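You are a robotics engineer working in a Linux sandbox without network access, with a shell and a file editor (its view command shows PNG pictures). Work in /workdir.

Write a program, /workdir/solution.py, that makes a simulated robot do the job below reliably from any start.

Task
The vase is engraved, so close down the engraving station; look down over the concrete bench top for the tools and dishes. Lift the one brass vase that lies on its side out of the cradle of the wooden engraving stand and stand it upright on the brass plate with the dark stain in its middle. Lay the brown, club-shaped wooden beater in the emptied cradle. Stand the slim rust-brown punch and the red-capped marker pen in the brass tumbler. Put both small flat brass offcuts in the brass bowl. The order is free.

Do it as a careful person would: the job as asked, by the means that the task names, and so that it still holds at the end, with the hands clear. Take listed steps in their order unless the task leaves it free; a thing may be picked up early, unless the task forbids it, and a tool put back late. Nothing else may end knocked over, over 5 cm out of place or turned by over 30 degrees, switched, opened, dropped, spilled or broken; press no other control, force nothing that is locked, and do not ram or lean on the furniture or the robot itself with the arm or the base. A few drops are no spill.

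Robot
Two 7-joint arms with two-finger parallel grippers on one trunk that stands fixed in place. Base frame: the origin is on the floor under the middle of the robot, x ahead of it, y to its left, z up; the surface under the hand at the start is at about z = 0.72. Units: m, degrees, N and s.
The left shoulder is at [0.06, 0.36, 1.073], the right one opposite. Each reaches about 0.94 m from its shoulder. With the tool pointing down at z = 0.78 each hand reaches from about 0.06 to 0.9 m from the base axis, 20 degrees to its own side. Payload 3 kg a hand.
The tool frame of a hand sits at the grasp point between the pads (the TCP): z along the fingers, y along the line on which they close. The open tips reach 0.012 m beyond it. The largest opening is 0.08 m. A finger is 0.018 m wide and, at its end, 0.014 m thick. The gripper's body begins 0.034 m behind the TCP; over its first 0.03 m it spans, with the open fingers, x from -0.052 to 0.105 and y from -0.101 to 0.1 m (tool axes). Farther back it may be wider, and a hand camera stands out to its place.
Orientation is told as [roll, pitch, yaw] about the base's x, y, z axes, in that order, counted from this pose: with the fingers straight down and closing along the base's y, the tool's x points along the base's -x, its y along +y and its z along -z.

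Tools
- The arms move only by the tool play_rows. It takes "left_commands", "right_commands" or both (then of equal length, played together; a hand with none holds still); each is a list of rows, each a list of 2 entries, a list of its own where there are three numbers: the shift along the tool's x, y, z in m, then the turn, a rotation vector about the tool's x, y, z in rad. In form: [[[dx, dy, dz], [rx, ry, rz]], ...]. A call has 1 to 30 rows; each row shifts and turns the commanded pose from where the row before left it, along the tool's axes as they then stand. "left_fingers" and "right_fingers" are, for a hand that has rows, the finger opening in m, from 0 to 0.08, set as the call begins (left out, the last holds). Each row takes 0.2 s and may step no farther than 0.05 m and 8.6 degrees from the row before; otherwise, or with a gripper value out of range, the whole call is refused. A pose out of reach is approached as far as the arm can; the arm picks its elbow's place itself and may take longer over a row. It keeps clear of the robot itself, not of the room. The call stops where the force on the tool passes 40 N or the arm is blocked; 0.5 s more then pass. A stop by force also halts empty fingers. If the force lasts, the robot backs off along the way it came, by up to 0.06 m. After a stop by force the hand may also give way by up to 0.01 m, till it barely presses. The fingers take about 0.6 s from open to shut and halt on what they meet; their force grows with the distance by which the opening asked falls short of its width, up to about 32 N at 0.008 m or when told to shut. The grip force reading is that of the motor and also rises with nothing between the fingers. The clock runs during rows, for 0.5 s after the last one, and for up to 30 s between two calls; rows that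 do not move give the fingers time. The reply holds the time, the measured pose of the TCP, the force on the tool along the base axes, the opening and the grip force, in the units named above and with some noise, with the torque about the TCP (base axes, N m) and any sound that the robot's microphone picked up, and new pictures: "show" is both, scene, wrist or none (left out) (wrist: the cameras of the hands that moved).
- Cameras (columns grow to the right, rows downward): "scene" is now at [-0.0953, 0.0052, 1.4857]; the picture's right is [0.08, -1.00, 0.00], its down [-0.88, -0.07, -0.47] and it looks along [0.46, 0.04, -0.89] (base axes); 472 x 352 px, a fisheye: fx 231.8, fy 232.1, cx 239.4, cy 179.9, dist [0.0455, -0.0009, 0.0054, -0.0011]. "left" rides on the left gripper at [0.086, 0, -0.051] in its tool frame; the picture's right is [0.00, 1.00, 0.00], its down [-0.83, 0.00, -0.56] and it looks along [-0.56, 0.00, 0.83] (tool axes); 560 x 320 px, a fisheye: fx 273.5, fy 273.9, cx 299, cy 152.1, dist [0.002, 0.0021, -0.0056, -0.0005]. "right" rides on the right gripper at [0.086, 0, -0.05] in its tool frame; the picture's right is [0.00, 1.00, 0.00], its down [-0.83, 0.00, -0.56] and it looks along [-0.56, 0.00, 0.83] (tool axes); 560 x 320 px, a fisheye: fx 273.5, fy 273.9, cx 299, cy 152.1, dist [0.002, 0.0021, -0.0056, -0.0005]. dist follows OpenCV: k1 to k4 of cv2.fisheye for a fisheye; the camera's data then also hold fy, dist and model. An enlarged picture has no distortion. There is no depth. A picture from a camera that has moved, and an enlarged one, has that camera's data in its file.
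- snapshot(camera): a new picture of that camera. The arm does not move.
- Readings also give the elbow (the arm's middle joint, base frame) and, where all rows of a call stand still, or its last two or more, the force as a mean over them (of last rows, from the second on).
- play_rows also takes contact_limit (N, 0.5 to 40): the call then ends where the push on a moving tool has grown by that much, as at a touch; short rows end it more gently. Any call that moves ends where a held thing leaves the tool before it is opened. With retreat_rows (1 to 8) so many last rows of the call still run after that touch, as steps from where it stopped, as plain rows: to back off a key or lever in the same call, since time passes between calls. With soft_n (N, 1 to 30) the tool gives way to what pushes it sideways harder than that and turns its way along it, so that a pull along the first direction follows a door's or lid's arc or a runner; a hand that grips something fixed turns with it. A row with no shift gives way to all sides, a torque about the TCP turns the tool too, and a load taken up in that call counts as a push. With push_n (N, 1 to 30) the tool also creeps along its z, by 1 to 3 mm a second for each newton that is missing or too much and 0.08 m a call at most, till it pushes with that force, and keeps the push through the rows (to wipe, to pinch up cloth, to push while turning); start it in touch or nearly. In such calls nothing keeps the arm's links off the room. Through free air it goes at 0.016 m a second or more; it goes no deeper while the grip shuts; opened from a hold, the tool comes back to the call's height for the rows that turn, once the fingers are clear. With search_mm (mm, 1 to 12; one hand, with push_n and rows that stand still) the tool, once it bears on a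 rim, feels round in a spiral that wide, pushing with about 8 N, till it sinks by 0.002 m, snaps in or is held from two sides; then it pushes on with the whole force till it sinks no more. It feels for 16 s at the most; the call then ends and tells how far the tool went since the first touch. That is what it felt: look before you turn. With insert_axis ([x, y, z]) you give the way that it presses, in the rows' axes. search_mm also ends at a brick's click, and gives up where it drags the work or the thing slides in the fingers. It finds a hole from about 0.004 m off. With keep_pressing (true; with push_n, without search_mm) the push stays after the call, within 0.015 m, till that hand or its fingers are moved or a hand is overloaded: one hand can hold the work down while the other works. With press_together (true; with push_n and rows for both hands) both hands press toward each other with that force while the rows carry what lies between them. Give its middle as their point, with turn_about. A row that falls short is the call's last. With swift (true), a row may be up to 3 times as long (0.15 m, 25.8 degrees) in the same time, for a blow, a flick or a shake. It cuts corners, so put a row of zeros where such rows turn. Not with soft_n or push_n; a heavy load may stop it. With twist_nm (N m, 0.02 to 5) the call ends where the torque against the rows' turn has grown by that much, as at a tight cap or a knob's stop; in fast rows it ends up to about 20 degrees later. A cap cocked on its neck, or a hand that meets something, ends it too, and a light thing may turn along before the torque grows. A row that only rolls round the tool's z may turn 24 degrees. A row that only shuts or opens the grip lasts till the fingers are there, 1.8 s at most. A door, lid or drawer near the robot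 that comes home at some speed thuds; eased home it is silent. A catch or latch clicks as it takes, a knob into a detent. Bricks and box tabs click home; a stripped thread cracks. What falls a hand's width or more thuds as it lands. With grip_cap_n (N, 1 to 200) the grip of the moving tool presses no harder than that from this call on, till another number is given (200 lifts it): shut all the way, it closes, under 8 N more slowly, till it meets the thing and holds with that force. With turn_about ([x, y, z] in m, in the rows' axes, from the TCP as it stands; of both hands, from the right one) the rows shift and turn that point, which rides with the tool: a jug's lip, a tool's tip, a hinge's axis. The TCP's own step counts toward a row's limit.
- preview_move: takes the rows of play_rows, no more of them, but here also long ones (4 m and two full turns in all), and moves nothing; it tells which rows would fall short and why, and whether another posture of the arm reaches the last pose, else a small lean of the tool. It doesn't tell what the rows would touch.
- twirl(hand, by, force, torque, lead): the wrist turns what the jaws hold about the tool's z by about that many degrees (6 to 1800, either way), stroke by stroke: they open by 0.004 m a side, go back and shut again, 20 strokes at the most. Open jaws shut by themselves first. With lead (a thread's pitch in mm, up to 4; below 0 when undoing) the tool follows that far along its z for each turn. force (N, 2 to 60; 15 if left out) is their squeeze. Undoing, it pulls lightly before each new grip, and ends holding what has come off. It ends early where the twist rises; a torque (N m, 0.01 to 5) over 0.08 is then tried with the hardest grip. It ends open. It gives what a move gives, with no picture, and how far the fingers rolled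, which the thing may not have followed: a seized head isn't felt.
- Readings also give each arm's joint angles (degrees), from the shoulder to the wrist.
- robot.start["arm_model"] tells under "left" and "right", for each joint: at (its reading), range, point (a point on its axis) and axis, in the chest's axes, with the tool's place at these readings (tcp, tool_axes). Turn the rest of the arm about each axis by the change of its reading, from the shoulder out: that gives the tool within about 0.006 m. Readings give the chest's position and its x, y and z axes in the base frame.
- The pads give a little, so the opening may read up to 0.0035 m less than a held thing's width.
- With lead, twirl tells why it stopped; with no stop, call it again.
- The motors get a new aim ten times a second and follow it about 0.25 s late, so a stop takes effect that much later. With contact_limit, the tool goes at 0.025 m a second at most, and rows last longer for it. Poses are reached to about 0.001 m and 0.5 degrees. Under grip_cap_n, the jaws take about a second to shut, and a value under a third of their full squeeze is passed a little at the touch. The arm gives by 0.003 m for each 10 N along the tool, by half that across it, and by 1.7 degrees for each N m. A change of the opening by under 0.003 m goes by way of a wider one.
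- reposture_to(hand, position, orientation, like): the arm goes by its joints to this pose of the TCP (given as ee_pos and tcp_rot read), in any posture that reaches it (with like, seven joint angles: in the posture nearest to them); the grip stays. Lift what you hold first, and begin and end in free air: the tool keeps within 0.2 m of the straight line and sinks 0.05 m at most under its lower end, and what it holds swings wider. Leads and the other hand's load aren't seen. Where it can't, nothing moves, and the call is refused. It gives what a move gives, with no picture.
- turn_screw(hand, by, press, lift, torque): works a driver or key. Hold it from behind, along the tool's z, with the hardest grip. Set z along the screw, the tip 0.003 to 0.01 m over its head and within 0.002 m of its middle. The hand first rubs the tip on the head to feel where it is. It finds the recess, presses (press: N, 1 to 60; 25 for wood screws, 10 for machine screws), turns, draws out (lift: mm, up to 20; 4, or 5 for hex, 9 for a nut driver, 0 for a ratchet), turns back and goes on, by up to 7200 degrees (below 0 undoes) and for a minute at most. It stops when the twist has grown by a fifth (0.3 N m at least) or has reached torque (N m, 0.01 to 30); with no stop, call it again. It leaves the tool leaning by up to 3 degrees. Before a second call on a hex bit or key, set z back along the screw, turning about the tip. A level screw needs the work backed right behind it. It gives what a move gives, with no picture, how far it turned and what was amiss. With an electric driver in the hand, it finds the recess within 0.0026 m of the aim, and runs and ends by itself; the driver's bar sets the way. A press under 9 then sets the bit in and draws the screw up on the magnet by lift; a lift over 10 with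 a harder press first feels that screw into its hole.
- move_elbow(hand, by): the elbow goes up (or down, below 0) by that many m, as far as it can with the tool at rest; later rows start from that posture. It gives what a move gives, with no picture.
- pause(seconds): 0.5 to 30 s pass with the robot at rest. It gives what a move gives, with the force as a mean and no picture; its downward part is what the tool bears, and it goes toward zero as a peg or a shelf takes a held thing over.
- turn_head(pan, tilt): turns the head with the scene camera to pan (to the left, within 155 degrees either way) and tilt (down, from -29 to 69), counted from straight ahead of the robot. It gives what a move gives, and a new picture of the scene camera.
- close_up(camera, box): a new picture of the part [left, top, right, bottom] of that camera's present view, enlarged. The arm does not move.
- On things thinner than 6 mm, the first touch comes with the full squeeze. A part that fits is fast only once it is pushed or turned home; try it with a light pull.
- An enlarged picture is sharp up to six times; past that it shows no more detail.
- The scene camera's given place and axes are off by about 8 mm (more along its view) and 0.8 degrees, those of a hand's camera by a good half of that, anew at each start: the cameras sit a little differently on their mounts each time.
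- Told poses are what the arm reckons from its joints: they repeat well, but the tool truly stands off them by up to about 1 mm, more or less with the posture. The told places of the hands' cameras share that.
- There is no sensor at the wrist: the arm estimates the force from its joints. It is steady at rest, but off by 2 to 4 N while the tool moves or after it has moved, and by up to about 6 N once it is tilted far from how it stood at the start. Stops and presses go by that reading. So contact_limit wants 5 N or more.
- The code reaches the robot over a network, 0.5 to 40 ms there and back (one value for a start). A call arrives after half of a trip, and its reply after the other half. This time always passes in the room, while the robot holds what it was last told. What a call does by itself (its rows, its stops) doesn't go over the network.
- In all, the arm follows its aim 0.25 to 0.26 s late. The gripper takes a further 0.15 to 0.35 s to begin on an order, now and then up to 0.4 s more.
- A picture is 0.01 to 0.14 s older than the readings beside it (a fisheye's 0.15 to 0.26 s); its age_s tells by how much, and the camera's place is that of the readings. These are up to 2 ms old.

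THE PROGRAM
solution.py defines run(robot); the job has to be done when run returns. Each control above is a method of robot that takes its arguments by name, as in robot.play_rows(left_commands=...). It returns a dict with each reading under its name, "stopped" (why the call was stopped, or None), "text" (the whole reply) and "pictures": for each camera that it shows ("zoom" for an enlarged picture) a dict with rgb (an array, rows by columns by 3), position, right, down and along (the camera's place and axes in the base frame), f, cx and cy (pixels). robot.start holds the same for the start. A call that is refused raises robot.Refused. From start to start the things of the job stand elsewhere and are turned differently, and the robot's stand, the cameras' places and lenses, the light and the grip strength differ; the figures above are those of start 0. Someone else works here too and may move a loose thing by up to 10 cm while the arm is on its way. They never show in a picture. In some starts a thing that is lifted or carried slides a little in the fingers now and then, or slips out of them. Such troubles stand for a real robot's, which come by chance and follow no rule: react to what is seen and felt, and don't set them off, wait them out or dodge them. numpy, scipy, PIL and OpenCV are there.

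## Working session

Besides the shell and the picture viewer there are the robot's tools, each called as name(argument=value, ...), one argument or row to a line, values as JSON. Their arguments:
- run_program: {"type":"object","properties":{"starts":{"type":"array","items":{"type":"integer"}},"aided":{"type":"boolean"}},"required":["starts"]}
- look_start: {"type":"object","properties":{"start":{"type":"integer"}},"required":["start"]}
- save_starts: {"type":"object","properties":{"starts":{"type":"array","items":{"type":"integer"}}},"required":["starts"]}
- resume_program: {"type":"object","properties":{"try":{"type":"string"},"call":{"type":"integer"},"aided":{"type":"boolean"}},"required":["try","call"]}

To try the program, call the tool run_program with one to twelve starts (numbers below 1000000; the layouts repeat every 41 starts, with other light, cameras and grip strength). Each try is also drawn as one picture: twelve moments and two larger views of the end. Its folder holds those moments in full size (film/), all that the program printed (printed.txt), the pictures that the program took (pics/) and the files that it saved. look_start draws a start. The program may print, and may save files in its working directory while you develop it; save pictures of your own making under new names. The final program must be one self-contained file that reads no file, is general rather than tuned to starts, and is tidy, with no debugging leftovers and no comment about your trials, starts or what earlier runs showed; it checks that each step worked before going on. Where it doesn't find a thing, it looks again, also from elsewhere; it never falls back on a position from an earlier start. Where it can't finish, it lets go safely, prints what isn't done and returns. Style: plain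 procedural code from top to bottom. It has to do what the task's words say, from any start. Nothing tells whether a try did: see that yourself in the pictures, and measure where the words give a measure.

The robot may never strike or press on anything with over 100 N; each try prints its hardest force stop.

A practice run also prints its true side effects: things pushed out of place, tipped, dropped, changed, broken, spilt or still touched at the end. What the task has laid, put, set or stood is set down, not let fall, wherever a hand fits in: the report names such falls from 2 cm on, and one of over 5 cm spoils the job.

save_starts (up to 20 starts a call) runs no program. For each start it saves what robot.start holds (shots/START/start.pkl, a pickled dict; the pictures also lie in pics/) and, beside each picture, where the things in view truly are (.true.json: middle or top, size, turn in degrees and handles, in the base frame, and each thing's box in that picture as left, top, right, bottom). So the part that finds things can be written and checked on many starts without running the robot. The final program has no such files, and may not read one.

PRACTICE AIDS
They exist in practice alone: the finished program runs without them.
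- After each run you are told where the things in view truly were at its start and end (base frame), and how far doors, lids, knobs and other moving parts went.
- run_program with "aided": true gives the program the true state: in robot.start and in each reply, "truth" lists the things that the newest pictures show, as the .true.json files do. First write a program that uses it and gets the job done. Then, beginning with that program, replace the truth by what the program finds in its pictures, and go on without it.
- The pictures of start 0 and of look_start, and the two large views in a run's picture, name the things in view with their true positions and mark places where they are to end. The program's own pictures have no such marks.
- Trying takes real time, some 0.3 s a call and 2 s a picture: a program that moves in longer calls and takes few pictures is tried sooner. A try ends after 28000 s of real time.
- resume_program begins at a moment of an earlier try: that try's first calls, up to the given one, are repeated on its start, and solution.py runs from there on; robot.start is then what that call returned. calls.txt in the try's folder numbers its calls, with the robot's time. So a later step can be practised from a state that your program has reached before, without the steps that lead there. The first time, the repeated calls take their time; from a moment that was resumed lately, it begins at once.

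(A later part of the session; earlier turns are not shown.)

```bash
cd /workdir; mkdir -p tools; cat > tools/tab.py <<'E'
import json,glob,pickle,collections
rows=collections.defaultdict(list)
for s in sorted(int(x.split('/')[1]) for x in glob.glob('shots/*')):
    th={}
    for c in ['scene','left','right']:
        for t in json.load(open(f'shots/{s}/pics/000_{c}.true.json'))['things']:
            k=t['name']+(str(t['size'][0]) if 'offcut' in t['name'] else '')
            th[k]=t
    for k,t in th.items(): rows[k].append((s,t.get('centre',t.get('top')),t.get('yaw'),t.get('size'),t.get('tilt')))
    st=pickle.load(open(f'shots/{s}/start.pkl','rb'))
    rows['robot'].append((s,st['left_ee_pos'],st['right_ee_pos'],st['head pan, tilt'],st['chest position']))
for k,v in rows.items():
    print(k)
    for r in v: print('  ',*r)
E
python3 tools/tab.py
```

```text
unfinished brass vase
   0 [0.827, 0.16, 1.067] -77.0 [0.082, 0.082, 0.302] 91
   1 [0.827, 0.261, 1.067] -77.0 [0.082, 0.082, 0.302] 91
   2 [0.777, 0.111, 1.067] -77.0 [0.082, 0.082, 0.302] 91
   3 [0.777, 0.11, 1.067] -77.0 [0.082, 0.082, 0.302] 91
   4 [0.777, 0.21, 1.067] -77.0 [0.082, 0.082, 0.302] 91
   5 [0.777, 0.11, 1.067] -77.0 [0.082, 0.082, 0.302] 91
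   6 [0.777, 0.21, 1.067] -77.0 [0.082, 0.082, 0.302] 91
   7 [0.777, 0.111, 1.067] -77.0 [0.082, 0.082, 0.302] 91
   8 [0.877, 0.21, 1.067] -77.0 [0.082, 0.082, 0.302] 91
   9 [0.777, 0.311, 1.067] -77.0 [0.082, 0.082, 0.302] 91
   10 [0.777, 0.21, 1.067] -77.0 [0.082, 0.082, 0.302] 91
   11 [0.827, 0.261, 1.067] -77.0 [0.082, 0.082, 0.302] 91
   12 [0.827, 0.161, 1.067] -77.0 [0.082, 0.082, 0.302] 91
   13 [0.827, -0.04, 1.067] -77.0 [0.082, 0.082, 0.302] 91
   14 [0.777, 0.211, 1.067] -77.0 [0.082, 0.082, 0.302] 91
   15 [0.777, 0.41, 1.067] -77.0 [0.082, 0.082, 0.302] 91
   16 [0.827, 0.11, 1.067] -77.0 [0.082, 0.082, 0.302] 91
   17 [0.827, 0.11, 1.067] -77.0 [0.082, 0.082, 0.302] 91
   18 [0.777, 0.21, 1.067] -77.0 [0.082, 0.082, 0.302] 91
   19 [0.827, 0.16, 1.067] -77.0 [0.082, 0.082, 0.302] 91
   20 [0.777, 0.11, 1.067] -77.0 [0.082, 0.082, 0.302] 91
   21 [0.827, 0.161, 1.067] -77.0 [0.082, 0.082, 0.302] 91
   22 [0.877, 0.21, 1.067] -77.0 [0.082, 0.082, 0.302] 91
   23 [0.777, 0.211, 1.067] -77.0 [0.082, 0.082, 0.302] 91
   24 [0.827, 0.06, 1.067] -77.0 [0.082, 0.082, 0.302] 91
   25 [0.777, 0.11, 1.067] -77.0 [0.082, 0.082, 0.302] 91
   26 [0.777, 0.21, 1.067] -77.0 [0.082, 0.082, 0.302] 91
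   27 [0.777, 0.31, 1.067] -77.0 [0.082, 0.082, 0.302] 91
   28 [0.877, 0.21, 1.067] -77.0 [0.082, 0.082, 0.302] 91
   29 [0.777, 0.311, 1.067] -77.0 [0.082, 0.082, 0.302] 91
   30 [0.777, 0.11, 1.067] -77.0 [0.082, 0.082, 0.302] 91
   31 [0.777, 0.11, 1.067] -77.0 [0.082, 0.082, 0.302] 91
   32 [0.777, 0.211, 1.067] -77.0 [0.082, 0.082, 0.302] 91
   33 [0.827, 0.16, 1.067] -77.0 [0.082, 0.082, 0.302] 91
   34 [0.777, 0.21, 1.067] -77.0 [0.082, 0.082, 0.302] 91
   35 [0.777, 0.11, 1.067] -77.0 [0.082, 0.082, 0.302] 91
   36 [0.777, 0.11, 1.067] -77.0 [0.082, 0.082, 0.302] 91
   37 [0.777, 0.261, 1.067] -77.0 [0.082, 0.082, 0.302] 91
   38 [0.777, 0.11, 1.067] -77.0 [0.082, 0.082, 0.302] 91
   39 [0.777, 0.211, 1.067] -77.0 [0.082, 0.082, 0.302] 91
   40 [0.777, 0.411, 1.067] -77.0 [0.082, 0.082, 0.302] 91
   41 [0.827, 0.16, 1.067] -77.0 [0.082, 0.082, 0.302] 91
   42 [0.827, 0.26, 1.067] -77.0 [0.082, 0.082, 0.302] 91
   43 [0.777, 0.11, 1.067] -77.0 [0.082, 0.082, 0.302] 91
   82 [0.827, 0.161, 1.067] -77.0 [0.082, 0.082, 0.302] 91
   83 [0.827, 0.26, 1.067] -77.0 [0.082, 0.082, 0.302] 91
tarnished brass plate
   0 [0.475, -0.037, 0.73] 80.0 [0.2, 0.195, 0.02] 0
   1 [0.566, -0.034, 0.73] -15.0 [0.2, 0.195, 0.02] 0
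   2 [0.546, -0.15, 0.73] -95.0 [0.2, 0.195, 0.02] 0
   3 [0.5, -0.161, 0.73] 175.0 [0.2, 0.195, 0.02] 0
   4 [0.47, -0.02, 0.73] -90.0 [0.2, 0.195, 0.02] 0
   5 [0.47, -0.12, 0.73] -90.0 [0.2, 0.195, 0.02] 0
   6 [0.521, -0.041, 0.73] -2.0 [0.2, 0.195, 0.02] 0
   7 [0.47, -0.12, 0.73] -90.0 [0.2, 0.195, 0.02] 0
   8 [0.61, -0.168, 0.73] 3.0 [0.2, 0.195, 0.02] 0
   9 [0.47, 0.08, 0.73] -90.0 [0.2, 0.195, 0.02] 0
   10 [0.47, -0.02, 0.73] -90.0 [0.2, 0.195, 0.02] 0
   11 [0.486, -0.045, 0.73] -173.0 [0.2, 0.195, 0.02] 0
   12 [0.52, -0.07, 0.73] -90.0 [0.2, 0.195, 0.02] 0
   13 [0.52, -0.27, 0.73] -90.0 [0.2, 0.195, 0.02] 0
   14 [0.47, -0.02, 0.73] -90.0 [0.2, 0.195, 0.02] 0
   15 [0.47, 0.18, 0.73] -90.0 [0.2, 0.195, 0.02] 0
   16 [0.522, -0.17, 0.73] -166.0 [0.2, 0.195, 0.02] 0
   17 [0.505, -0.193, 0.73] 167.0 [0.2, 0.195, 0.02] 0
   18 [0.491, -0.086, 0.73] -94.0 [0.2, 0.195, 0.02] 0
   19 [0.52, -0.07, 0.73] -90.0 [0.2, 0.195, 0.02] 0
   20 [0.536, -0.191, 0.73] -86.0 [0.2, 0.195, 0.02] 0
   21 [0.52, -0.07, 0.73] -90.0 [0.2, 0.195, 0.02] 0
   22 [0.57, -0.02, 0.73] -90.0 [0.2, 0.195, 0.02] 0
   23 [0.423, 0.045, 0.73] 6.0 [0.2, 0.195, 0.02] 0
   24 [0.501, -0.257, 0.73] -103.0 [0.2, 0.195, 0.02] 0
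   25 [0.455, -0.199, 0.73] -46.0 [0.2, 0.195, 0.02] 0
   26 [0.47, -0.02, 0.73] -90.0 [0.2, 0.195, 0.02] 0
   27 [0.532, 0.054, 0.73] 170.0 [0.2, 0.195, 0.02] 0
   28 [0.565, -0.158, 0.73] 94.0 [0.2, 0.195, 0.02] 0
   29 [0.523, 0.054, 0.73] -88.0 [0.2, 0.195, 0.02] 0
   30 [0.492, -0.18, 0.73] 106.0 [0.2, 0.195, 0.02] 0
   31 [0.47, -0.12, 0.73] -90.0 [0.2, 0.195, 0.02] 0
   32 [0.435, 0.001, 0.73] 178.0 [0.2, 0.195, 0.02] 0
   33 [0.571, -0.133, 0.73] -97.0 [0.2, 0.195, 0.02] 0
   34 [0.476, -0.117, 0.73] 10.0 [0.2, 0.195, 0.02] 0
   35 [0.47, -0.12, 0.73] -90.0 [0.2, 0.195, 0.02] 0
   36 [0.47, -0.12, 0.73] -90.0 [0.2, 0.195, 0.02] 0
   37 [0.545, -0.072, 0.73] 96.0 [0.2, 0.195, 0.02] 0
   38 [0.47, -0.12, 0.73] -90.0 [0.2, 0.195, 0.02] 0
   39 [0.508, -0.057, 0.73] -3.0 [0.2, 0.195, 0.02] 0
   40 [0.474, 0.099, 0.73] 9.0 [0.2, 0.195, 0.02] 0
   41 [0.475, -0.037, 0.73] 80.0 [0.2, 0.195, 0.02] 0
   42 [0.566, -0.034, 0.73] -15.0 [0.2, 0.195, 0.02] 0
   43 [0.546, -0.15, 0.73] -95.0 [0.2, 0.195, 0.02] 0
   82 [0.475, -0.037, 0.73] 80.0 [0.2, 0.195, 0.02] 0
   83 [0.566, -0.034, 0.73] -15.0 [0.2, 0.195, 0.02] 0
wooden beater
   0 [0.48, 0.34, 0.736] 0.0 [0.25, 0.037, 0.032] 0
   1 [0.538, 0.457, 0.736] 161.0 [0.25, 0.037, 0.032] 0
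   2 [0.43, 0.29, 0.736] 0.0 [0.25, 0.037, 0.032] 0
   3 [0.43, 0.29, 0.736] 0.0 [0.25, 0.037, 0.032] 0
   4 [0.459, 0.43, 0.736] -6.0 [0.25, 0.037, 0.032] 0
   5 [0.444, 0.317, 0.736] -162.0 [0.25, 0.037, 0.032] 0
   6 [0.43, 0.39, 0.736] 0.0 [0.25, 0.037, 0.032] 0
   7 [0.452, 0.318, 0.736] -170.0 [0.25, 0.037, 0.032] 0
   8 [0.53, 0.39, 0.736] 0.0 [0.25, 0.037, 0.032] 0
   9 [0.43, 0.49, 0.736] 0.0 [0.25, 0.037, 0.032] 0
   10 [0.485, 0.417, 0.736] -14.0 [0.25, 0.037, 0.032] 0
   11 [0.48, 0.44, 0.736] 0.0 [0.25, 0.037, 0.032] 0
   12 [0.574, 0.389, 0.736] 177.0 [0.25, 0.037, 0.032] 0
   13 [0.36, 0.138, 0.736] 0.0 [0.25, 0.037, 0.032] 0
   14 [0.43, 0.39, 0.736] 0.0 [0.25, 0.037, 0.032] 0
   15 [0.525, 0.581, 0.736] 4.0 [0.25, 0.037, 0.032] 0
   16 [0.502, 0.279, 0.736] 6.0 [0.25, 0.037, 0.032] 0
   17 [0.474, 0.265, 0.736] 40.0 [0.25, 0.037, 0.032] 0
   18 [0.403, 0.308, 0.736] 22.0 [0.25, 0.037, 0.032] 0
   19 [0.531, 0.36, 0.736] 172.0 [0.25, 0.037, 0.032] 0
   20 [0.493, 0.207, 0.736] -96.0 [0.25, 0.037, 0.032] 0
   21 [0.477, 0.282, 0.736] -46.0 [0.25, 0.037, 0.032] 0
   22 [0.53, 0.39, 0.736] 0.0 [0.25, 0.037, 0.032] 0
   23 [0.43, 0.39, 0.736] 0.0 [0.25, 0.037, 0.032] 0
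   24 [0.667, 0.331, 0.736] -95.0 [0.25, 0.037, 0.032] 0
   25 [0.529, 0.297, 0.736] 13.0 [0.25, 0.037, 0.032] 0
   26 [0.43, 0.39, 0.736] 0.0 [0.25, 0.037, 0.032] 0
   27 [0.492, 0.335, 0.736] -81.0 [0.25, 0.037, 0.032] 0
   28 [0.613, 0.408, 0.736] 168.0 [0.25, 0.037, 0.032] 0
   29 [0.45, 0.545, 0.736] -173.0 [0.25, 0.037, 0.032] 0
   30 [0.533, 0.29, 0.736] 177.0 [0.25, 0.037, 0.032] 0
   31 [0.43, 0.29, 0.736] 0.0 [0.25, 0.037, 0.032] 0
   32 [0.416, 0.345, 0.736] -154.0 [0.25, 0.037, 0.032] 0
   33 [0.545, 0.284, 0.736] 95.0 [0.25, 0.037, 0.032] 0
   34 [0.43, 0.39, 0.736] 0.0 [0.25, 0.037, 0.032] 0
   35 [0.473, 0.352, 0.736] 178.0 [0.25, 0.037, 0.032] 0
   36 [0.469, 0.327, 0.736] -172.0 [0.25, 0.037, 0.032] 0
   37 [0.503, 0.465, 0.736] -5.0 [0.25, 0.037, 0.032] 0
   38 [0.458, 0.291, 0.736] -179.0 [0.25, 0.037, 0.032] 0
   39 [0.515, 0.415, 0.736] -163.0 [0.25, 0.037, 0.032] 0
   40 [0.352, 0.551, 0.736] 175.0 [0.25, 0.037, 0.032] 0
   41 [0.48, 0.34, 0.736] 0.0 [0.25, 0.037, 0.032] 0
   42 [0.538, 0.457, 0.736] 161.0 [0.25, 0.037, 0.032] 0
   43 [0.43, 0.29, 0.736] 0.0 [0.25, 0.037, 0.032] 0
   82 [0.48, 0.34, 0.736] 0.0 [0.25, 0.037, 0.032] 0
   83 [0.538, 0.457, 0.736] 161.0 [0.25, 0.037, 0.032] 0
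stand cradle
   0 [0.827, 0.16, 1.03] -77.0 [0.07, 0.3] None
   1 [0.827, 0.26, 1.03] -77.0 [0.07, 0.3] None
   2 [0.777, 0.11, 1.03] -77.0 [0.07, 0.3] None
   3 [0.777, 0.11, 1.03] -77.0 [0.07, 0.3] None
   4 [0.777, 0.21, 1.03] -77.0 [0.07, 0.3] None
   5 [0.777, 0.11, 1.03] -77.0 [0.07, 0.3] None
   6 [0.777, 0.21, 1.03] -77.0 [0.07, 0.3] None
   7 [0.777, 0.11, 1.03] -77.0 [0.07, 0.3] None
   8 [0.877, 0.21, 1.03] -77.0 [0.07, 0.3] None
   9 [0.777, 0.31, 1.03] -77.0 [0.07, 0.3] None
   10 [0.777, 0.21, 1.03] -77.0 [0.07, 0.3] None
   11 [0.827, 0.26, 1.03] -77.0 [0.07, 0.3] None
   12 [0.827, 0.16, 1.03] -77.0 [0.07, 0.3] None
   13 [0.827, -0.04, 1.03] -77.0 [0.07, 0.3] None
   14 [0.777, 0.21, 1.03] -77.0 [0.07, 0.3] None
   15 [0.777, 0.41, 1.03] -77.0 [0.07, 0.3] None
   16 [0.827, 0.11, 1.03] -77.0 [0.07, 0.3] None
   17 [0.827, 0.11, 1.03] -77.0 [0.07, 0.3] None
   18 [0.777, 0.21, 1.03] -77.0 [0.07, 0.3] None
   19 [0.827, 0.16, 1.03] -77.0 [0.07, 0.3] None
   20 [0.777, 0.11, 1.03] -77.0 [0.07, 0.3] None
   21 [0.827, 0.16, 1.03] -77.0 [0.07, 0.3] None
   22 [0.877, 0.21, 1.03] -77.0 [0.07, 0.3] None
   23 [0.777, 0.21, 1.03] -77.0 [0.07, 0.3] None
   24 [0.827, 0.06, 1.03] -77.0 [0.07, 0.3] None
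   25 [0.777, 0.11, 1.03] -77.0 [0.07, 0.3] None
   26 [0.777, 0.21, 1.03] -77.0 [0.07, 0.3] None
   27 [0.777, 0.31, 1.03] -77.0 [0.07, 0.3] None
   28 [0.877, 0.21, 1.03] -77.0 [0.07, 0.3] None
   29 [0.777, 0.31, 1.03] -77.0 [0.07, 0.3] None
   30 [0.777, 0.11, 1.03] -77.0 [0.07, 0.3] None
   31 [0.777, 0.11, 1.03] -77.0 [0.07, 0.3] None
   32 [0.777, 0.21, 1.03] -77.0 [0.07, 0.3] None
   33 [0.827, 0.16, 1.03] -77.0 [0.07, 0.3] None
   34 [0.777, 0.21, 1.03] -77.0 [0.07, 0.3] None
   35 [0.777, 0.11, 1.03] -77.0 [0.07, 0.3] None
   36 [0.777, 0.11, 1.03] -77.0 [0.07, 0.3] None
   37 [0.777, 0.26, 1.03] -77.0 [0.07, 0.3] None
   38 [0.777, 0.11, 1.03] -77.0 [0.07, 0.3] None
   39 [0.777, 0.21, 1.03] -77.0 [0.07, 0.3] None
   40 [0.777, 0.41, 1.03] -77.0 [0.07, 0.3] None
   41 [0.827, 0.16, 1.03] -77.0 [0.07, 0.3] None
   42 [0.827, 0.26, 1.03] -77.0 [0.07, 0.3] None
   43 [0.777, 0.11, 1.03] -77.0 [0.07, 0.3] None
   82 [0.827, 0.16, 1.03] -77.0 [0.07, 0.3] None
   83 [0.827, 0.26, 1.03] -77.0 [0.07, 0.3] None
marker pen
   0 [0.329, 0.256, 0.729] 152.0 [0.135, 0.02, 0.018] 0
   1 [0.281, 0.222, 0.729] -76.0 [0.135, 0.02, 0.018] 0
   2 [0.268, 0.191, 0.729] -48.0 [0.135, 0.02, 0.018] 0
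   3 [0.2, 0.155, 0.729] -89.0 [0.135, 0.02, 0.018] 0
   4 [0.215, 0.136, 0.729] -96.0 [0.135, 0.02, 0.018] 0
   5 [0.238, 0.246, 0.729] -89.0 [0.135, 0.02, 0.018] 0
   6 [0.351, 0.303, 0.729] -10.0 [0.135, 0.02, 0.018] 0
   7 [0.259, 0.194, 0.729] 49.0 [0.135, 0.02, 0.018] 0
   8 [0.487, 0.185, 0.729] 175.0 [0.135, 0.02, 0.018] 0
   9 [0.325, 0.221, 0.729] -86.0 [0.135, 0.02, 0.018] 0
   10 [0.376, 0.16, 0.729] 145.0 [0.135, 0.02, 0.018] 0
   11 [0.347, 0.35, 0.729] 140.0 [0.135, 0.02, 0.018] 0
   12 [0.455, 0.275, 0.729] 162.0 [0.135, 0.02, 0.018] 0
   13 [0.29, -0.003, 0.729] 83.0 [0.135, 0.02, 0.018] 0
   14 [0.21, 0.211, 0.729] 98.0 [0.135, 0.02, 0.018] 0
   15 [0.321, 0.513, 0.729] 27.0 [0.135, 0.02, 0.018] 0
   16 [0.274, 0.249, 0.729] -125.0 [0.135, 0.02, 0.018] 0
   17 [0.291, 0.24, 0.729] 89.0 [0.135, 0.02, 0.018] 0
   18 [0.234, 0.201, 0.729] -81.0 [0.135, 0.02, 0.018] 0
   19 [0.435, 0.11, 0.729] 136.0 [0.135, 0.02, 0.018] 0
   20 [0.277, 0.197, 0.729] 59.0 [0.135, 0.02, 0.018] 0
   21 [0.291, 0.285, 0.729] 29.0 [0.135, 0.02, 0.018] 0
   22 [0.422, 0.266, 0.729] -164.0 [0.135, 0.02, 0.018] 0
   23 [0.336, 0.241, 0.729] 103.0 [0.135, 0.02, 0.018] 0
   24 [0.501, 0.087, 0.729] 57.0 [0.135, 0.02, 0.018] 0
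   25 [0.248, 0.239, 0.729] -174.0 [0.135, 0.02, 0.018] 0
   26 [0.256, 0.297, 0.729] -134.0 [0.135, 0.02, 0.018] 0
   27 [0.334, 0.435, 0.729] 6.0 [0.135, 0.02, 0.018] 0
   28 [0.36, 0.327, 0.729] 177.0 [0.135, 0.02, 0.018] 0
   29 [0.436, 0.23, 0.729] -50.0 [0.135, 0.02, 0.018] 0
   30 [0.27, 0.17, 0.729] -90.0 [0.135, 0.02, 0.018] 0
   31 [0.302, 0.227, 0.729] -165.0 [0.135, 0.02, 0.018] 0
   32 [0.233, 0.136, 0.729] -100.0 [0.135, 0.02, 0.018] 0
   33 [0.3, 0.265, 0.729] 78.0 [0.135, 0.02, 0.018] 0
   34 [0.379, 0.314, 0.729] 0.0 [0.135, 0.02, 0.018] 0
   35 [0.305, 0.19, 0.729] -9.0 [0.135, 0.02, 0.018] 0
   36 [0.233, 0.056, 0.729] -81.0 [0.135, 0.02, 0.018] 0
   37 [0.224, 0.246, 0.729] -103.0 [0.135, 0.02, 0.018] 0
   38 [0.231, 0.186, 0.729] -105.0 [0.135, 0.02, 0.018] 0
   39 [0.344, 0.241, 0.729] 84.0 [0.135, 0.02, 0.018] 0
   40 [0.395, 0.32, 0.729] 156.0 [0.135, 0.02, 0.018] 0
   41 [0.329, 0.256, 0.729] 152.0 [0.135, 0.02, 0.018] 0
   42 [0.281, 0.222, 0.729] -76.0 [0.135, 0.02, 0.018] 0
   43 [0.268, 0.191, 0.729] -48.0 [0.135, 0.02, 0.018] 0
   82 [0.329, 0.256, 0.729] 152.0 [0.135, 0.02, 0.018] 0
   83 [0.281, 0.222, 0.729] -76.0 [0.135, 0.02, 0.018] 0
brass tumbler
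   0 [0.456, 0.202, 0.768] 91.0 [0.074, 0.074, 0.095] 0
   1 [0.45, 0.314, 0.768] 121.0 [0.074, 0.074, 0.095] 0
   2 [0.463, 0.062, 0.768] -146.0 [0.074, 0.074, 0.095] 0
   3 [0.376, 0.097, 0.768] -166.0 [0.074, 0.074, 0.095] 0
   4 [0.335, 0.289, 0.768] 3.0 [0.074, 0.074, 0.095] 0
   5 [0.411, 0.07, 0.768] 162.0 [0.074, 0.074, 0.095] 0
   6 [0.407, 0.194, 0.768] -167.0 [0.074, 0.074, 0.095] 0
   7 [0.367, 0.05, 0.768] -18.0 [0.074, 0.074, 0.095] 0
   8 [0.492, 0.282, 0.768] 119.0 [0.074, 0.074, 0.095] 0
   9 [0.318, 0.375, 0.768] 82.0 [0.074, 0.074, 0.095] 0
   10 [0.412, 0.28, 0.768] -153.0 [0.074, 0.074, 0.095] 0
   11 [0.451, 0.2, 0.768] -170.0 [0.074, 0.074, 0.095] 0
   12 [0.279, 0.107, 0.768] -83.0 [0.074, 0.074, 0.095] 0
   13 [0.479, -0.086, 0.768] -107.0 [0.074, 0.074, 0.095] 0
   14 [0.41, 0.302, 0.768] 148.0 [0.074, 0.074, 0.095] 0
   15 [0.408, 0.402, 0.768] -129.0 [0.074, 0.074, 0.095] 0
   16 [0.459, 0.043, 0.768] 75.0 [0.074, 0.074, 0.095] 0
   17 [0.419, 0.004, 0.768] 20.0 [0.074, 0.074, 0.095] 0
   18 [0.356, 0.178, 0.768] 162.0 [0.074, 0.074, 0.095] 0
   19 [0.427, 0.254, 0.768] 46.0 [0.074, 0.074, 0.095] 0
   20 [0.38, 0.177, 0.768] -88.0 [0.074, 0.074, 0.095] 0
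   21 [0.43, 0.079, 0.768] 90.0 [0.074, 0.074, 0.095] 0
   22 [0.537, 0.183, 0.768] -96.0 [0.074, 0.074, 0.095] 0
   23 [0.436, 0.25, 0.768] -37.0 [0.074, 0.074, 0.095] 0
   24 [0.381, 0.146, 0.768] 90.0 [0.074, 0.074, 0.095] 0
   25 [0.414, 0.174, 0.768] -66.0 [0.074, 0.074, 0.095] 0
   26 [0.446, 0.177, 0.768] 116.0 [0.074, 0.074, 0.095] 0
   27 [0.394, 0.35, 0.768] -94.0 [0.074, 0.074, 0.095] 0
   28 [0.535, 0.161, 0.768] -68.0 [0.074, 0.074, 0.095] 0
   29 [0.434, 0.412, 0.768] 103.0 [0.074, 0.074, 0.095] 0
   30 [0.35, 0.187, 0.768] 69.0 [0.074, 0.074, 0.095] 0
   31 [0.445, 0.106, 0.768] -163.0 [0.074, 0.074, 0.095] 0
   32 [0.446, 0.175, 0.768] 34.0 [0.074, 0.074, 0.095] 0
   33 [0.382, 0.248, 0.768] 7.0 [0.074, 0.074, 0.095] 0
   34 [0.224, 0.274, 0.768] -84.0 [0.074, 0.074, 0.095] 0
   35 [0.447, 0.07, 0.768] 164.0 [0.074, 0.074, 0.095] 0
   36 [0.434, 0.144, 0.768] 148.0 [0.074, 0.074, 0.095] 0
   37 [0.383, 0.123, 0.768] 150.0 [0.074, 0.074, 0.095] 0
   38 [0.357, 0.192, 0.768] 117.0 [0.074, 0.074, 0.095] 0
   39 [0.259, 0.28, 0.768] -23.0 [0.074, 0.074, 0.095] 0
   40 [0.422, 0.443, 0.768] -43.0 [0.074, 0.074, 0.095] 0
   41 [0.456, 0.202, 0.768] 91.0 [0.074, 0.074, 0.095] 0
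< truncated lines 279-358 >
...7, 0.724] -91.0 [0.01, 0.01, 0.115] 89
   28 [0.391, 0.157, 0.724] -91.0 [0.01, 0.01, 0.115] 89
   29 [0.291, 0.258, 0.724] -91.0 [0.01, 0.01, 0.115] 89
   30 [0.291, 0.057, 0.724] -91.0 [0.01, 0.01, 0.115] 89
   31 [0.291, 0.057, 0.724] -91.0 [0.01, 0.01, 0.115] 89
   32 [0.291, 0.158, 0.724] -91.0 [0.01, 0.01, 0.115] 89
   33 [0.341, 0.107, 0.724] -91.0 [0.01, 0.01, 0.115] 89
   34 [0.291, 0.157, 0.724] -91.0 [0.01, 0.01, 0.115] 89
   35 [0.291, 0.057, 0.724] -91.0 [0.01, 0.01, 0.115] 89
   36 [0.291, 0.057, 0.724] -91.0 [0.01, 0.01, 0.115] 89
   37 [0.291, 0.208, 0.724] -91.0 [0.01, 0.01, 0.115] 89
   38 [0.291, 0.057, 0.724] -91.0 [0.01, 0.01, 0.115] 89
   39 [0.291, 0.158, 0.724] -91.0 [0.01, 0.01, 0.115] 89
   40 [0.291, 0.358, 0.724] -91.0 [0.01, 0.01, 0.115] 89
   41 [0.341, 0.107, 0.724] -91.0 [0.01, 0.01, 0.115] 89
   42 [0.341, 0.207, 0.724] -91.0 [0.01, 0.01, 0.115] 89
   43 [0.291, 0.057, 0.724] -91.0 [0.01, 0.01, 0.115] 89
   82 [0.341, 0.108, 0.724] -91.0 [0.01, 0.01, 0.115] 89
   83 [0.341, 0.207, 0.724] -91.0 [0.01, 0.01, 0.115] 89
brass offcut0.045
   0 [0.329, -0.059, 0.724] 61.0 [0.045, 0.016, 0.008] 0
   1 [0.346, -0.034, 0.724] 170.0 [0.045, 0.016, 0.008] 0
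   2 [0.306, -0.181, 0.724] -69.0 [0.045, 0.016, 0.008] 0
   3 [0.398, -0.334, 0.724] 93.0 [0.045, 0.016, 0.008] 0
   4 [0.284, 0.034, 0.724] 123.0 [0.045, 0.016, 0.008] 0
   5 [0.216, -0.062, 0.724] -55.0 [0.045, 0.016, 0.008] 0
   6 [0.233, -0.091, 0.724] -102.0 [0.045, 0.016, 0.008] 0
   7 [0.453, -0.275, 0.724] -43.0 [0.045, 0.016, 0.008] 0
   8 [0.563, 0.11, 0.724] 34.0 [0.045, 0.016, 0.008] 0
   9 [0.226, -0.032, 0.724] 6.0 [0.045, 0.016, 0.008] 0
   10 [0.274, -0.111, 0.724] 2.0 [0.045, 0.016, 0.008] 0
   11 [0.294, 0.142, 0.724] 19.0 [0.045, 0.016, 0.008] 0
   12 [0.294, -0.127, 0.724] 122.0 [0.045, 0.016, 0.008] 0
   13 [0.349, -0.261, 0.724] -167.0 [0.045, 0.016, 0.008] 0
   14 [0.317, -0.068, 0.724] -110.0 [0.045, 0.016, 0.008] 0
   15 [0.227, -0.02, 0.724] -124.0 [0.045, 0.016, 0.008] 0
   16 [0.283, -0.326, 0.724] -66.0 [0.045, 0.016, 0.008] 0
   17 [0.29, -0.075, 0.724] -76.0 [0.045, 0.016, 0.008] 0
   18 [0.293, -0.094, 0.724] -141.0 [0.045, 0.016, 0.008] 0
   19 [0.273, -0.095, 0.724] -51.0 [0.045, 0.016, 0.008] 0
   20 [0.239, -0.152, 0.724] 15.0 [0.045, 0.016, 0.008] 0
   21 [0.315, -0.219, 0.724] 166.0 [0.045, 0.016, 0.008] 0
   22 [0.361, 0.005, 0.724] -60.0 [0.045, 0.016, 0.008] 0
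   23 [0.249, 0.019, 0.724] -53.0 [0.045, 0.016, 0.008] 0
   24 [0.278, -0.158, 0.724] 174.0 [0.045, 0.016, 0.008] 0
   25 [0.347, 0.024, 0.724] -58.0 [0.045, 0.016, 0.008] 0
   26 [0.254, -0.016, 0.724] -101.0 [0.045, 0.016, 0.008] 0
   27 [0.227, 0.142, 0.724] -88.0 [0.045, 0.016, 0.008] 0
   28 [0.346, -0.283, 0.724] 28.0 [0.045, 0.016, 0.008] 0
   29 [0.357, 0.193, 0.724] 111.0 [0.045, 0.016, 0.008] 0
   30 [0.364, 0.026, 0.724] -60.0 [0.045, 0.016, 0.008] 0
   31 [0.215, 0.041, 0.724] -111.0 [0.045, 0.016, 0.008] 0
   32 [0.429, -0.221, 0.724] 56.0 [0.045, 0.016, 0.008] 0
   33 [0.289, -0.228, 0.724] 147.0 [0.045, 0.016, 0.008] 0
   34 [0.266, -0.117, 0.724] 158.0 [0.045, 0.016, 0.008] 0
   35 [0.212, 0.002, 0.724] 9.0 [0.045, 0.016, 0.008] 0
   36 [0.291, -0.092, 0.724] 63.0 [0.045, 0.016, 0.008] 0
   37 [0.4, -0.116, 0.724] 47.0 [0.045, 0.016, 0.008] 0
   38 [0.242, -0.065, 0.724] 47.0 [0.045, 0.016, 0.008] 0
   39 [0.317, -0.107, 0.724] 68.0 [0.045, 0.016, 0.008] 0
   40 [0.221, 0.136, 0.724] -161.0 [0.045, 0.016, 0.008] 0
   41 [0.329, -0.059, 0.724] 61.0 [0.045, 0.016, 0.008] 0
   42 [0.346, -0.034, 0.724] 170.0 [0.045, 0.016, 0.008] 0
   43 [0.306, -0.181, 0.724] -69.0 [0.045, 0.016, 0.008] 0
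   82 [0.329, -0.059, 0.724] 61.0 [0.045, 0.016, 0.008] 0
   83 [0.346, -0.034, 0.724] 170.0 [0.045, 0.016, 0.008] 0
brass bowl
   0 [0.302, -0.323, 0.745] -10.0 [0.114, 0.114, 0.05] 0
   1 [0.301, -0.172, 0.745] 68.0 [0.114, 0.114, 0.05] 0
   2 [0.305, -0.346, 0.745] -157.0 [0.114, 0.114, 0.05] 0
   3 [0.241, -0.256, 0.745] 11.0 [0.114, 0.114, 0.05] 0
   4 [0.258, -0.247, 0.745] -134.0 [0.114, 0.114, 0.05] 0
   5 [0.322, -0.41, 0.745] -72.0 [0.114, 0.114, 0.05] 0
   6 [0.324, -0.303, 0.745] 173.0 [0.114, 0.114, 0.05] 0
   7 [0.35, -0.483, 0.745] -58.0 [0.114, 0.114, 0.05] 0
   8 [0.384, -0.24, 0.745] -47.0 [0.114, 0.114, 0.05] 0
   9 [0.366, -0.116, 0.745] -11.0 [0.114, 0.114, 0.05] 0
   10 [0.37, -0.336, 0.745] -5.0 [0.114, 0.114, 0.05] 0
   11 [0.31, -0.261, 0.745] 83.0 [0.114, 0.114, 0.05] 0
   12 [0.329, -0.279, 0.745] 100.0 [0.114, 0.114, 0.05] 0
   13 [0.349, -0.631, 0.745] 40.0 [0.114, 0.114, 0.05] 0
   14 [0.376, -0.23, 0.745] 106.0 [0.114, 0.114, 0.05] 0
   15 [0.351, -0.19, 0.745] -129.0 [0.114, 0.114, 0.05] 0
   16 [0.34, -0.477, 0.745] 144.0 [0.114, 0.114, 0.05] 0
   17 [0.302, -0.253, 0.745] 102.0 [0.114, 0.114, 0.05] 0
   18 [0.345, -0.29, 0.745] -115.0 [0.114, 0.114, 0.05] 0
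   19 [0.394, -0.273, 0.745] -68.0 [0.114, 0.114, 0.05] 0
   20 [0.246, -0.296, 0.745] 28.0 [0.114, 0.114, 0.05] 0
   21 [0.289, -0.399, 0.745] -176.0 [0.114, 0.114, 0.05] 0
   22 [0.34, -0.162, 0.745] 17.0 [0.114, 0.114, 0.05] 0
   23 [0.298, -0.314, 0.745] 152.0 [0.114, 0.114, 0.05] 0
   24 [0.301, -0.35, 0.745] 79.0 [0.114, 0.114, 0.05] 0
   25 [0.349, -0.507, 0.745] -49.0 [0.114, 0.114, 0.05] 0
   26 [0.252, -0.205, 0.745] -134.0 [0.114, 0.114, 0.05] 0
   27 [0.253, -0.062, 0.745] -119.0 [0.114, 0.114, 0.05] 0
   28 [0.371, -0.066, 0.745] 108.0 [0.114, 0.114, 0.05] 0
   29 [0.271, -0.141, 0.745] -152.0 [0.114, 0.114, 0.05] 0
   30 [0.263, -0.284, 0.745] 105.0 [0.114, 0.114, 0.05] 0
   31 [0.338, -0.465, 0.745] 104.0 [0.114, 0.114, 0.05] 0
   32 [0.305, -0.298, 0.745] -4.0 [0.114, 0.114, 0.05] 0
   33 [0.374, -0.436, 0.745] -101.0 [0.114, 0.114, 0.05] 0
   34 [0.263, -0.273, 0.745] -134.0 [0.114, 0.114, 0.05] 0
   35 [0.257, -0.252, 0.745] -20.0 [0.114, 0.114, 0.05] 0
   36 [0.292, -0.333, 0.745] -26.0 [0.114, 0.114, 0.05] 0
   37 [0.27, -0.13, 0.745] 174.0 [0.114, 0.114, 0.05] 0
   38 [0.255, -0.271, 0.745] -140.0 [0.114, 0.114, 0.05] 0
   39 [0.257, -0.244, 0.745] -116.0 [0.114, 0.114, 0.05] 0
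   40 [0.243, -0.114, 0.745] -169.0 [0.114, 0.114, 0.05] 0
   41 [0.302, -0.323, 0.745] -10.0 [0.114, 0.114, 0.05] 0
   42 [0.301, -0.172, 0.745] 68.0 [0.114, 0.114, 0.05] 0
   43 [0.305, -0.346, 0.745] -157.0 [0.114, 0.114, 0.05] 0
   82 [0.302, -0.323, 0.745] -10.0 [0.114, 0.114, 0.05] 0
   83 [0.301, -0.172, 0.745] 68.0 [0.114, 0.114, 0.05] 0
brass offcut0.055
   0 [0.477, -0.228, 0.724] 175.0 [0.055, 0.016, 0.008] 0
   1 [0.449, -0.331, 0.724] -79.0 [0.055, 0.016, 0.008] 0
   2 [0.361, -0.481, 0.724] 81.0 [0.055, 0.016, 0.008] 0
   3 [0.37, -0.442, 0.724] 78.0 [0.055, 0.016, 0.008] 0
   4 [0.345, -0.402, 0.724] -150.0 [0.055, 0.016, 0.008] 0
   5 [0.394, -0.276, 0.724] -30.0 [0.055, 0.016, 0.008] 0
   6 [0.359, -0.124, 0.724] -116.0 [0.055, 0.016, 0.008] 0
   7 [0.432, -0.349, 0.724] 103.0 [0.055, 0.016, 0.008] 0
   8 [0.525, -0.362, 0.724] -145.0 [0.055, 0.016, 0.008] 0
   9 [0.273, -0.236, 0.724] -178.0 [0.055, 0.016, 0.008] 0
   10 [0.443, -0.161, 0.724] -45.0 [0.055, 0.016, 0.008] 0
   11 [0.428, -0.259, 0.724] -12.0 [0.055, 0.016, 0.008] 0
   12 [0.471, -0.322, 0.724] 17.0 [0.055, 0.016, 0.008] 0
   13 [0.406, -0.506, 0.724] 38.0 [0.055, 0.016, 0.008] 0
   14 [0.331, -0.337, 0.724] 7.0 [0.055, 0.016, 0.008] 0
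   15 [0.435, 0.035, 0.724] -40.0 [0.055, 0.016, 0.008] 0
   16 [0.378, -0.194, 0.724] 86.0 [0.055, 0.016, 0.008] 0
   17 [0.348, -0.423, 0.724] -108.0 [0.055, 0.016, 0.008] 0
   18 [0.307, -0.031, 0.724] -133.0 [0.055, 0.016, 0.008] 0
   19 [0.398, -0.423, 0.724] 178.0 [0.055, 0.016, 0.008] 0
   20 [0.404, -0.333, 0.724] -92.0 [0.055, 0.016, 0.008] 0
   21 [0.421, -0.311, 0.724] 161.0 [0.055, 0.016, 0.008] 0
   22 [0.365, -0.357, 0.724] -47.0 [0.055, 0.016, 0.008] 0
   23 [0.455, -0.243, 0.724] -48.0 [0.055, 0.016, 0.008] 0
   24 [0.32, -0.492, 0.724] 97.0 [0.055, 0.016, 0.008] 0
   25 [0.246, -0.245, 0.724] -128.0 [0.055, 0.016, 0.008] 0
   26 [0.358, -0.42, 0.724] 83.0 [0.055, 0.016, 0.008] 0
   27 [0.297, -0.28, 0.724] 146.0 [0.055, 0.016, 0.008] 0
   28 [0.444, -0.31, 0.724] 39.0 [0.055, 0.016, 0.008] 0
   29 [0.409, -0.228, 0.724] 177.0 [0.055, 0.016, 0.008] 0
   30 [0.332, -0.442, 0.724] -101.0 [0.055, 0.016, 0.008] 0
   31 [0.44, -0.347, 0.724] -124.0 [0.055, 0.016, 0.008] 0
   32 [0.381, -0.153, 0.724] -145.0 [0.055, 0.016, 0.008] 0
   33 [0.398, -0.225, 0.724] 128.0 [0.055, 0.016, 0.008] 0
   34 [0.382, -0.39, 0.724] 68.0 [0.055, 0.016, 0.008] 0
   35 [0.419, -0.425, 0.724] -152.0 [0.055, 0.016, 0.008] 0
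   36 [0.424, -0.438, 0.724] -79.0 [0.055, 0.016, 0.008] 0
   37 [0.251, -0.236, 0.724] 66.0 [0.055, 0.016, 0.008] 0
   38 [0.295, -0.42, 0.724] 104.0 [0.055, 0.016, 0.008] 0
   39 [0.384, -0.387, 0.724] 49.0 [0.055, 0.016, 0.008] 0
   40 [0.345, -0.131, 0.724] 86.0 [0.055, 0.016, 0.008] 0
   41 [0.477, -0.228, 0.724] 175.0 [0.055, 0.016, 0.008] 0
   42 [0.449, -0.331, 0.724] -79.0 [0.055, 0.016, 0.008] 0
   43 [0.361, -0.481, 0.724] 81.0 [0.055, 0.016, 0.008] 0
   82 [0.477, -0.228, 0.724] 175.0 [0.055, 0.016, 0.008] 0
   83 [0.449, -0.331, 0.724] -79.0 [0.055, 0.016, 0.008] 0
rail nut
   0 [0.784, 0.08, 1.019] None None None
   1 [0.784, 0.18, 1.019] None None None
   2 [0.734, 0.03, 1.019] None None None
   3 [0.734, 0.03, 1.019] None None None
   4 [0.734, 0.13, 1.019] None None None
   5 [0.734, 0.03, 1.019] None None None
   6 [0.734, 0.13, 1.019] None None None
   7 [0.734, 0.03, 1.019] None None None
   8 [0.834, 0.13, 1.019] None None None
   9 [0.734, 0.23, 1.019] None None None
   11 [0.784, 0.18, 1.019] None None None
   12 [0.784, 0.08, 1.019] None None None
   13 [0.784, -0.12, 1.019] None None None
   14 [0.734, 0.13, 1.019] None None None
   15 [0.734, 0.33, 1.019] None None None
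   17 [0.784, 0.03, 1.019] None None None
   18 [0.734, 0.13, 1.019] None None None
   19 [0.784, 0.08, 1.019] None None None
   20 [0.734, 0.03, 1.019] None None None
   23 [0.734, 0.13, 1.019] None None None
   24 [0.784, -0.02, 1.019] None None None
   25 [0.734, 0.03, 1.019] None None None
   26 [0.734, 0.13, 1.019] None None None
   27 [0.734, 0.23, 1.019] None None None
   29 [0.734, 0.23, 1.019] None None None
   30 [0.734, 0.03, 1.019] None None None
   31 [0.734, 0.03, 1.019] None None None
   32 [0.734, 0.13, 1.019] None None None
   33 [0.784, 0.08, 1.019] None None None
   34 [0.734, 0.13, 1.019] None None None
   35 [0.734, 0.03, 1.019] None None None
   36 [0.734, 0.03, 1.019] None None None
   38 [0.734, 0.03, 1.019] None None None
   39 [0.734, 0.13, 1.019] None None None
   40 [0.734, 0.33, 1.019] None None None
   41 [0.784, 0.08, 1.019] None None None
   42 [0.784, 0.18, 1.019] None None None
   43 [0.734, 0.03, 1.019] None None None
robot
   0 [0.5477, 0.3444, 1.2689] [0.47, -0.1203, 1.3191] [4.4, 62.2] [-0.0002, -0.0001, 1.0729]
   1 [0.5489, 0.424, 1.3133] [0.4814, -0.0567, 1.3056] [22.3, 54.4] [0.0, -0.0, 1.0729]
   2 [0.5275, 0.1715, 1.2657] [0.4477, -0.2809, 1.284] [-0.8, 53.8] [-0.0001, 0.0001, 1.073]
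   3 [0.5867, 0.2084, 1.2784] [0.4996, -0.2546, 1.3254] [-25.0, 45.1] [-0.0001, -0.0002, 1.0731]
   4 [0.57, 0.3218, 1.2428] [0.4819, -0.054, 1.3052] [-18.2, 68.8] [0.0, -0.0, 1.0731]
   5 [0.5433, 0.3004, 1.2968] [0.5402, -0.2568, 1.2461] [-9.1, 45.6] [0.0, 0.0001, 1.073]
   6 [0.54, 0.4253, 1.2457] [0.5417, -0.1173, 1.2601] [11.8, 43.7] [-0.0001, 0.0, 1.0728]
   7 [0.6003, 0.2678, 1.2811] [0.4452, -0.2759, 1.2818] [-24.6, 63.8] [0.0, -0.0001, 1.0732]
   8 [0.5715, 0.3424, 1.2833] [0.5893, -0.1293, 1.254] [-17.7, 56.4] [-0.0002, 0.0001, 1.073]
   9 [0.385, 0.4128, 1.2418] [0.4847, 0.0121, 1.2548] [3.4, 50.5] [-0.0001, -0.0001, 1.0729]
   10 [0.4508, 0.359, 1.3341] [0.4746, -0.1035, 1.3198] [-1.8, 34.3] [0.0, -0.0, 1.0728]
   11 [0.453, 0.4115, 1.2955] [0.5573, -0.0558, 1.2651] [-6.1, 36.5] [-0.0001, 0.0, 1.0731]
   12 [0.452, 0.2482, 1.325] [0.6526, -0.252, 1.2447] [-13.0, 56.8] [0.0001, -0.0001, 1.0729]
   13 [0.4839, 0.0359, 1.3019] [0.509, -0.4638, 1.3185] [-13.4, 62.3] [-0.0001, -0.0, 1.073]
   14 [0.4841, 0.3793, 1.287] [0.5523, -0.1165, 1.2443] [-16.7, 62.7] [-0.0001, -0.0001, 1.0731]
   15 [0.4333, 0.4481, 1.2307] [0.4054, 0.0622, 1.3306] [1.8, 65.3] [-0.0001, 0.0001, 1.073]
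   16 [0.5033, 0.2261, 1.3153] [0.4435, -0.1981, 1.3028] [-13.0, 33.0] [-0.0, 0.0001, 1.073]
   17 [0.4626, 0.1458, 1.302] [0.5747, -0.3285, 1.2968] [-21.2, 42.1] [-0.0, 0.0001, 1.0729]
   18 [0.5017, 0.2829, 1.3085] [0.5473, -0.1801, 1.2787] [8.5, 50.6] [0.0002, 0.0001, 1.0732]
   19 [0.5374, 0.227, 1.3179] [0.5354, -0.1502, 1.3117] [16.8, 49.2] [0.0, -0.0001, 1.0729]
   20 [0.4961, 0.1961, 1.2564] [0.5412, -0.249, 1.3171] [-5.2, 49.1] [-0.0001, -0.0001, 1.0729]
   21 [0.5858, 0.2982, 1.2607] [0.5146, -0.1655, 1.2415] [-13.2, 42.7] [-0.0001, 0.0, 1.0729]
   22 [0.4789, 0.3206, 1.2496] [0.6092, -0.2082, 1.2365] [0.4, 43.5] [-0.0, -0.0001, 1.073]
   23 [0.5091, 0.3162, 1.2631] [0.4663, -0.1329, 1.3356] [23.4, 52.6] [-0.0001, 0.0, 1.0731]
   24 [0.5535, 0.1944, 1.2878] [0.5022, -0.2934, 1.2829] [-1.4, 61.5] [-0.0, 0.0, 1.0731]
   25 [0.5368, 0.1803, 1.3128] [0.6112, -0.3127, 1.2452] [1.9, 42.2] [0.0, -0.0, 1.073]
   26 [0.4378, 0.3175, 1.2575] [0.5099, -0.0915, 1.2879] [-11.0, 38.5] [0.0002, -0.0, 1.0731]
   27 [0.4785, 0.4066, 1.2989] [0.4097, -0.0034, 1.3326] [6.9, 52.6] [-0.0001, -0.0, 1.073]
   28 [0.5169, 0.3605, 1.3217] [0.5501, -0.1136, 1.2373] [25.7, 44.0] [-0.0, 0.0001, 1.073]
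   29 [0.396, 0.4693, 1.3308] [0.485, 0.0082, 1.2298] [25.8, 53.2] [-0.0001, 0.0001, 1.0729]
   30 [0.5555, 0.2024, 1.3088] [0.5252, -0.1627, 1.2915] [-18.1, 51.1] [-0.0, 0.0001, 1.0732]
   31 [0.493, 0.1626, 1.2605] [0.5516, -0.2707, 1.3255] [-20.3, 54.1] [-0.0001, 0.0, 1.0731]
   32 [0.5343, 0.3397, 1.2736] [0.5041, -0.1533, 1.2677] [24.4, 42.7] [-0.0001, -0.0, 1.0729]
   33 [0.5138, 0.2427, 1.2868] [0.5351, -0.2469, 1.2486] [16.2, 61.9] [-0.0, -0.0001, 1.0729]
   34 [0.6037, 0.3539, 1.2366] [0.5175, -0.1511, 1.2287] [-9.2, 57.4] [0.0, 0.0, 1.0729]
   35 [0.5931, 0.3198, 1.308] [0.5151, -0.2619, 1.2698] [-18.4, 55.4] [0.0, 0.0, 1.0731]
   36 [0.5587, 0.2153, 1.2425] [0.5552, -0.2375, 1.2367] [1.3, 52.0] [-0.0001, 0.0, 1.0731]
   37 [0.4256, 0.3417, 1.3073] [0.4679, -0.1281, 1.3105] [-9.4, 58.4] [-0.0001, -0.0001, 1.073]
   38 [0.6261, 0.2489, 1.2855] [0.548, -0.1978, 1.2449] [10.8, 55.8] [-0.0001, -0.0, 1.073]
   39 [0.5519, 0.3021, 1.2424] [0.5804, -0.0868, 1.2621] [-13.6, 45.2] [0.0001, -0.0001, 1.073]
   40 [0.399, 0.4627, 1.2814] [0.4846, 0.0176, 1.2762] [20.0, 61.7] [-0.0001, -0.0, 1.0731]
   41 [0.5645, 0.3617, 1.3197] [0.5154, -0.1115, 1.2447] [6.4, 60.2] [0.0002, -0.0001, 1.0732]
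   42 [0.5842, 0.3841, 1.2807] [0.5477, -0.1282, 1.2431] [9.0, 49.0] [-0.0, -0.0001, 1.073]
   43 [0.4667, 0.1318, 1.2741] [0.5435, -0.2486, 1.2418] [-17.8, 45.7] [0.0, 0.0002, 1.073]
   82 [0.4944, 0.3064, 1.27] [0.4705, -0.1186, 1.252] [-5.2, 31.5] [-0.0, -0.0001, 1.0731]
   83 [0.4078, 0.3324, 1.2639] [0.5202, -0.1329, 1.2471] [28.4, 56.2] [-0.0001, -0.0001, 1.073]
```

```bash
cd /workdir; python3 tools/tab.py | grep -A8 -E "^engraving (stand|punch)"; cat > tools/up.py <<'E'
import sys
from PIL import Image
# up.py out scale cols files...
out=sys.argv[1]; sc=float(sys.argv[2]); cols=int(sys.argv[3]); ims=[Image.open(f).convert('RGB') for f in sys.argv[4:]]
ims=[i.resize((int(i.width*sc),int(i.height*sc)),Image.LANCZOS) for i in ims]
w=max(i.width for i in ims); h=max(i.height for i in ims); rows=(len(ims)+cols-1)//cols
M=Image.new('RGB',(w*cols,h*rows))
for k,i in enumerate(ims): M.paste(i,((k%cols)*w,(k//cols)*h))
M.save(out)
E
python3 tools/up.py /tmp/a.png 2.6 1 shots/1/pics/000_scene.png; python3 tools/up.py /tmp/b.png 2.2 1 shots/0/pics/000_left.png shots/0/pics/000_right.png
```

```text
engraving stand
   0 [0.832, 0.157, 0.889] -90.0 [0.253, 0.459, 0.335] 1
   1 [0.832, 0.257, 0.889] -90.0 [0.253, 0.459, 0.335] 1
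   2 [0.782, 0.107, 0.889] -90.0 [0.253, 0.459, 0.335] 1
   3 [0.782, 0.107, 0.889] -90.0 [0.253, 0.459, 0.335] 1
   4 [0.782, 0.207, 0.889] -90.0 [0.253, 0.459, 0.335] 1
   5 [0.782, 0.107, 0.889] -90.0 [0.253, 0.459, 0.335] 1
   6 [0.782, 0.207, 0.889] -90.0 [0.253, 0.459, 0.335] 1
   7 [0.782, 0.107, 0.889] -90.0 [0.253, 0.459, 0.335] 1
--
engraving punch
   0 [0.341, 0.107, 0.724] -91.0 [0.01, 0.01, 0.115] 89
   1 [0.341, 0.208, 0.724] -91.0 [0.01, 0.01, 0.115] 89
   2 [0.291, 0.058, 0.724] -91.0 [0.01, 0.01, 0.115] 89
   3 [0.291, 0.057, 0.724] -91.0 [0.01, 0.01, 0.115] 89
   4 [0.291, 0.157, 0.724] -91.0 [0.01, 0.01, 0.115] 89
   5 [0.291, 0.057, 0.724] -91.0 [0.01, 0.01, 0.115] 89
   6 [0.291, 0.157, 0.724] -91.0 [0.01, 0.01, 0.115] 89
   7 [0.291, 0.058, 0.724] -91.0 [0.01, 0.01, 0.115] 89
```

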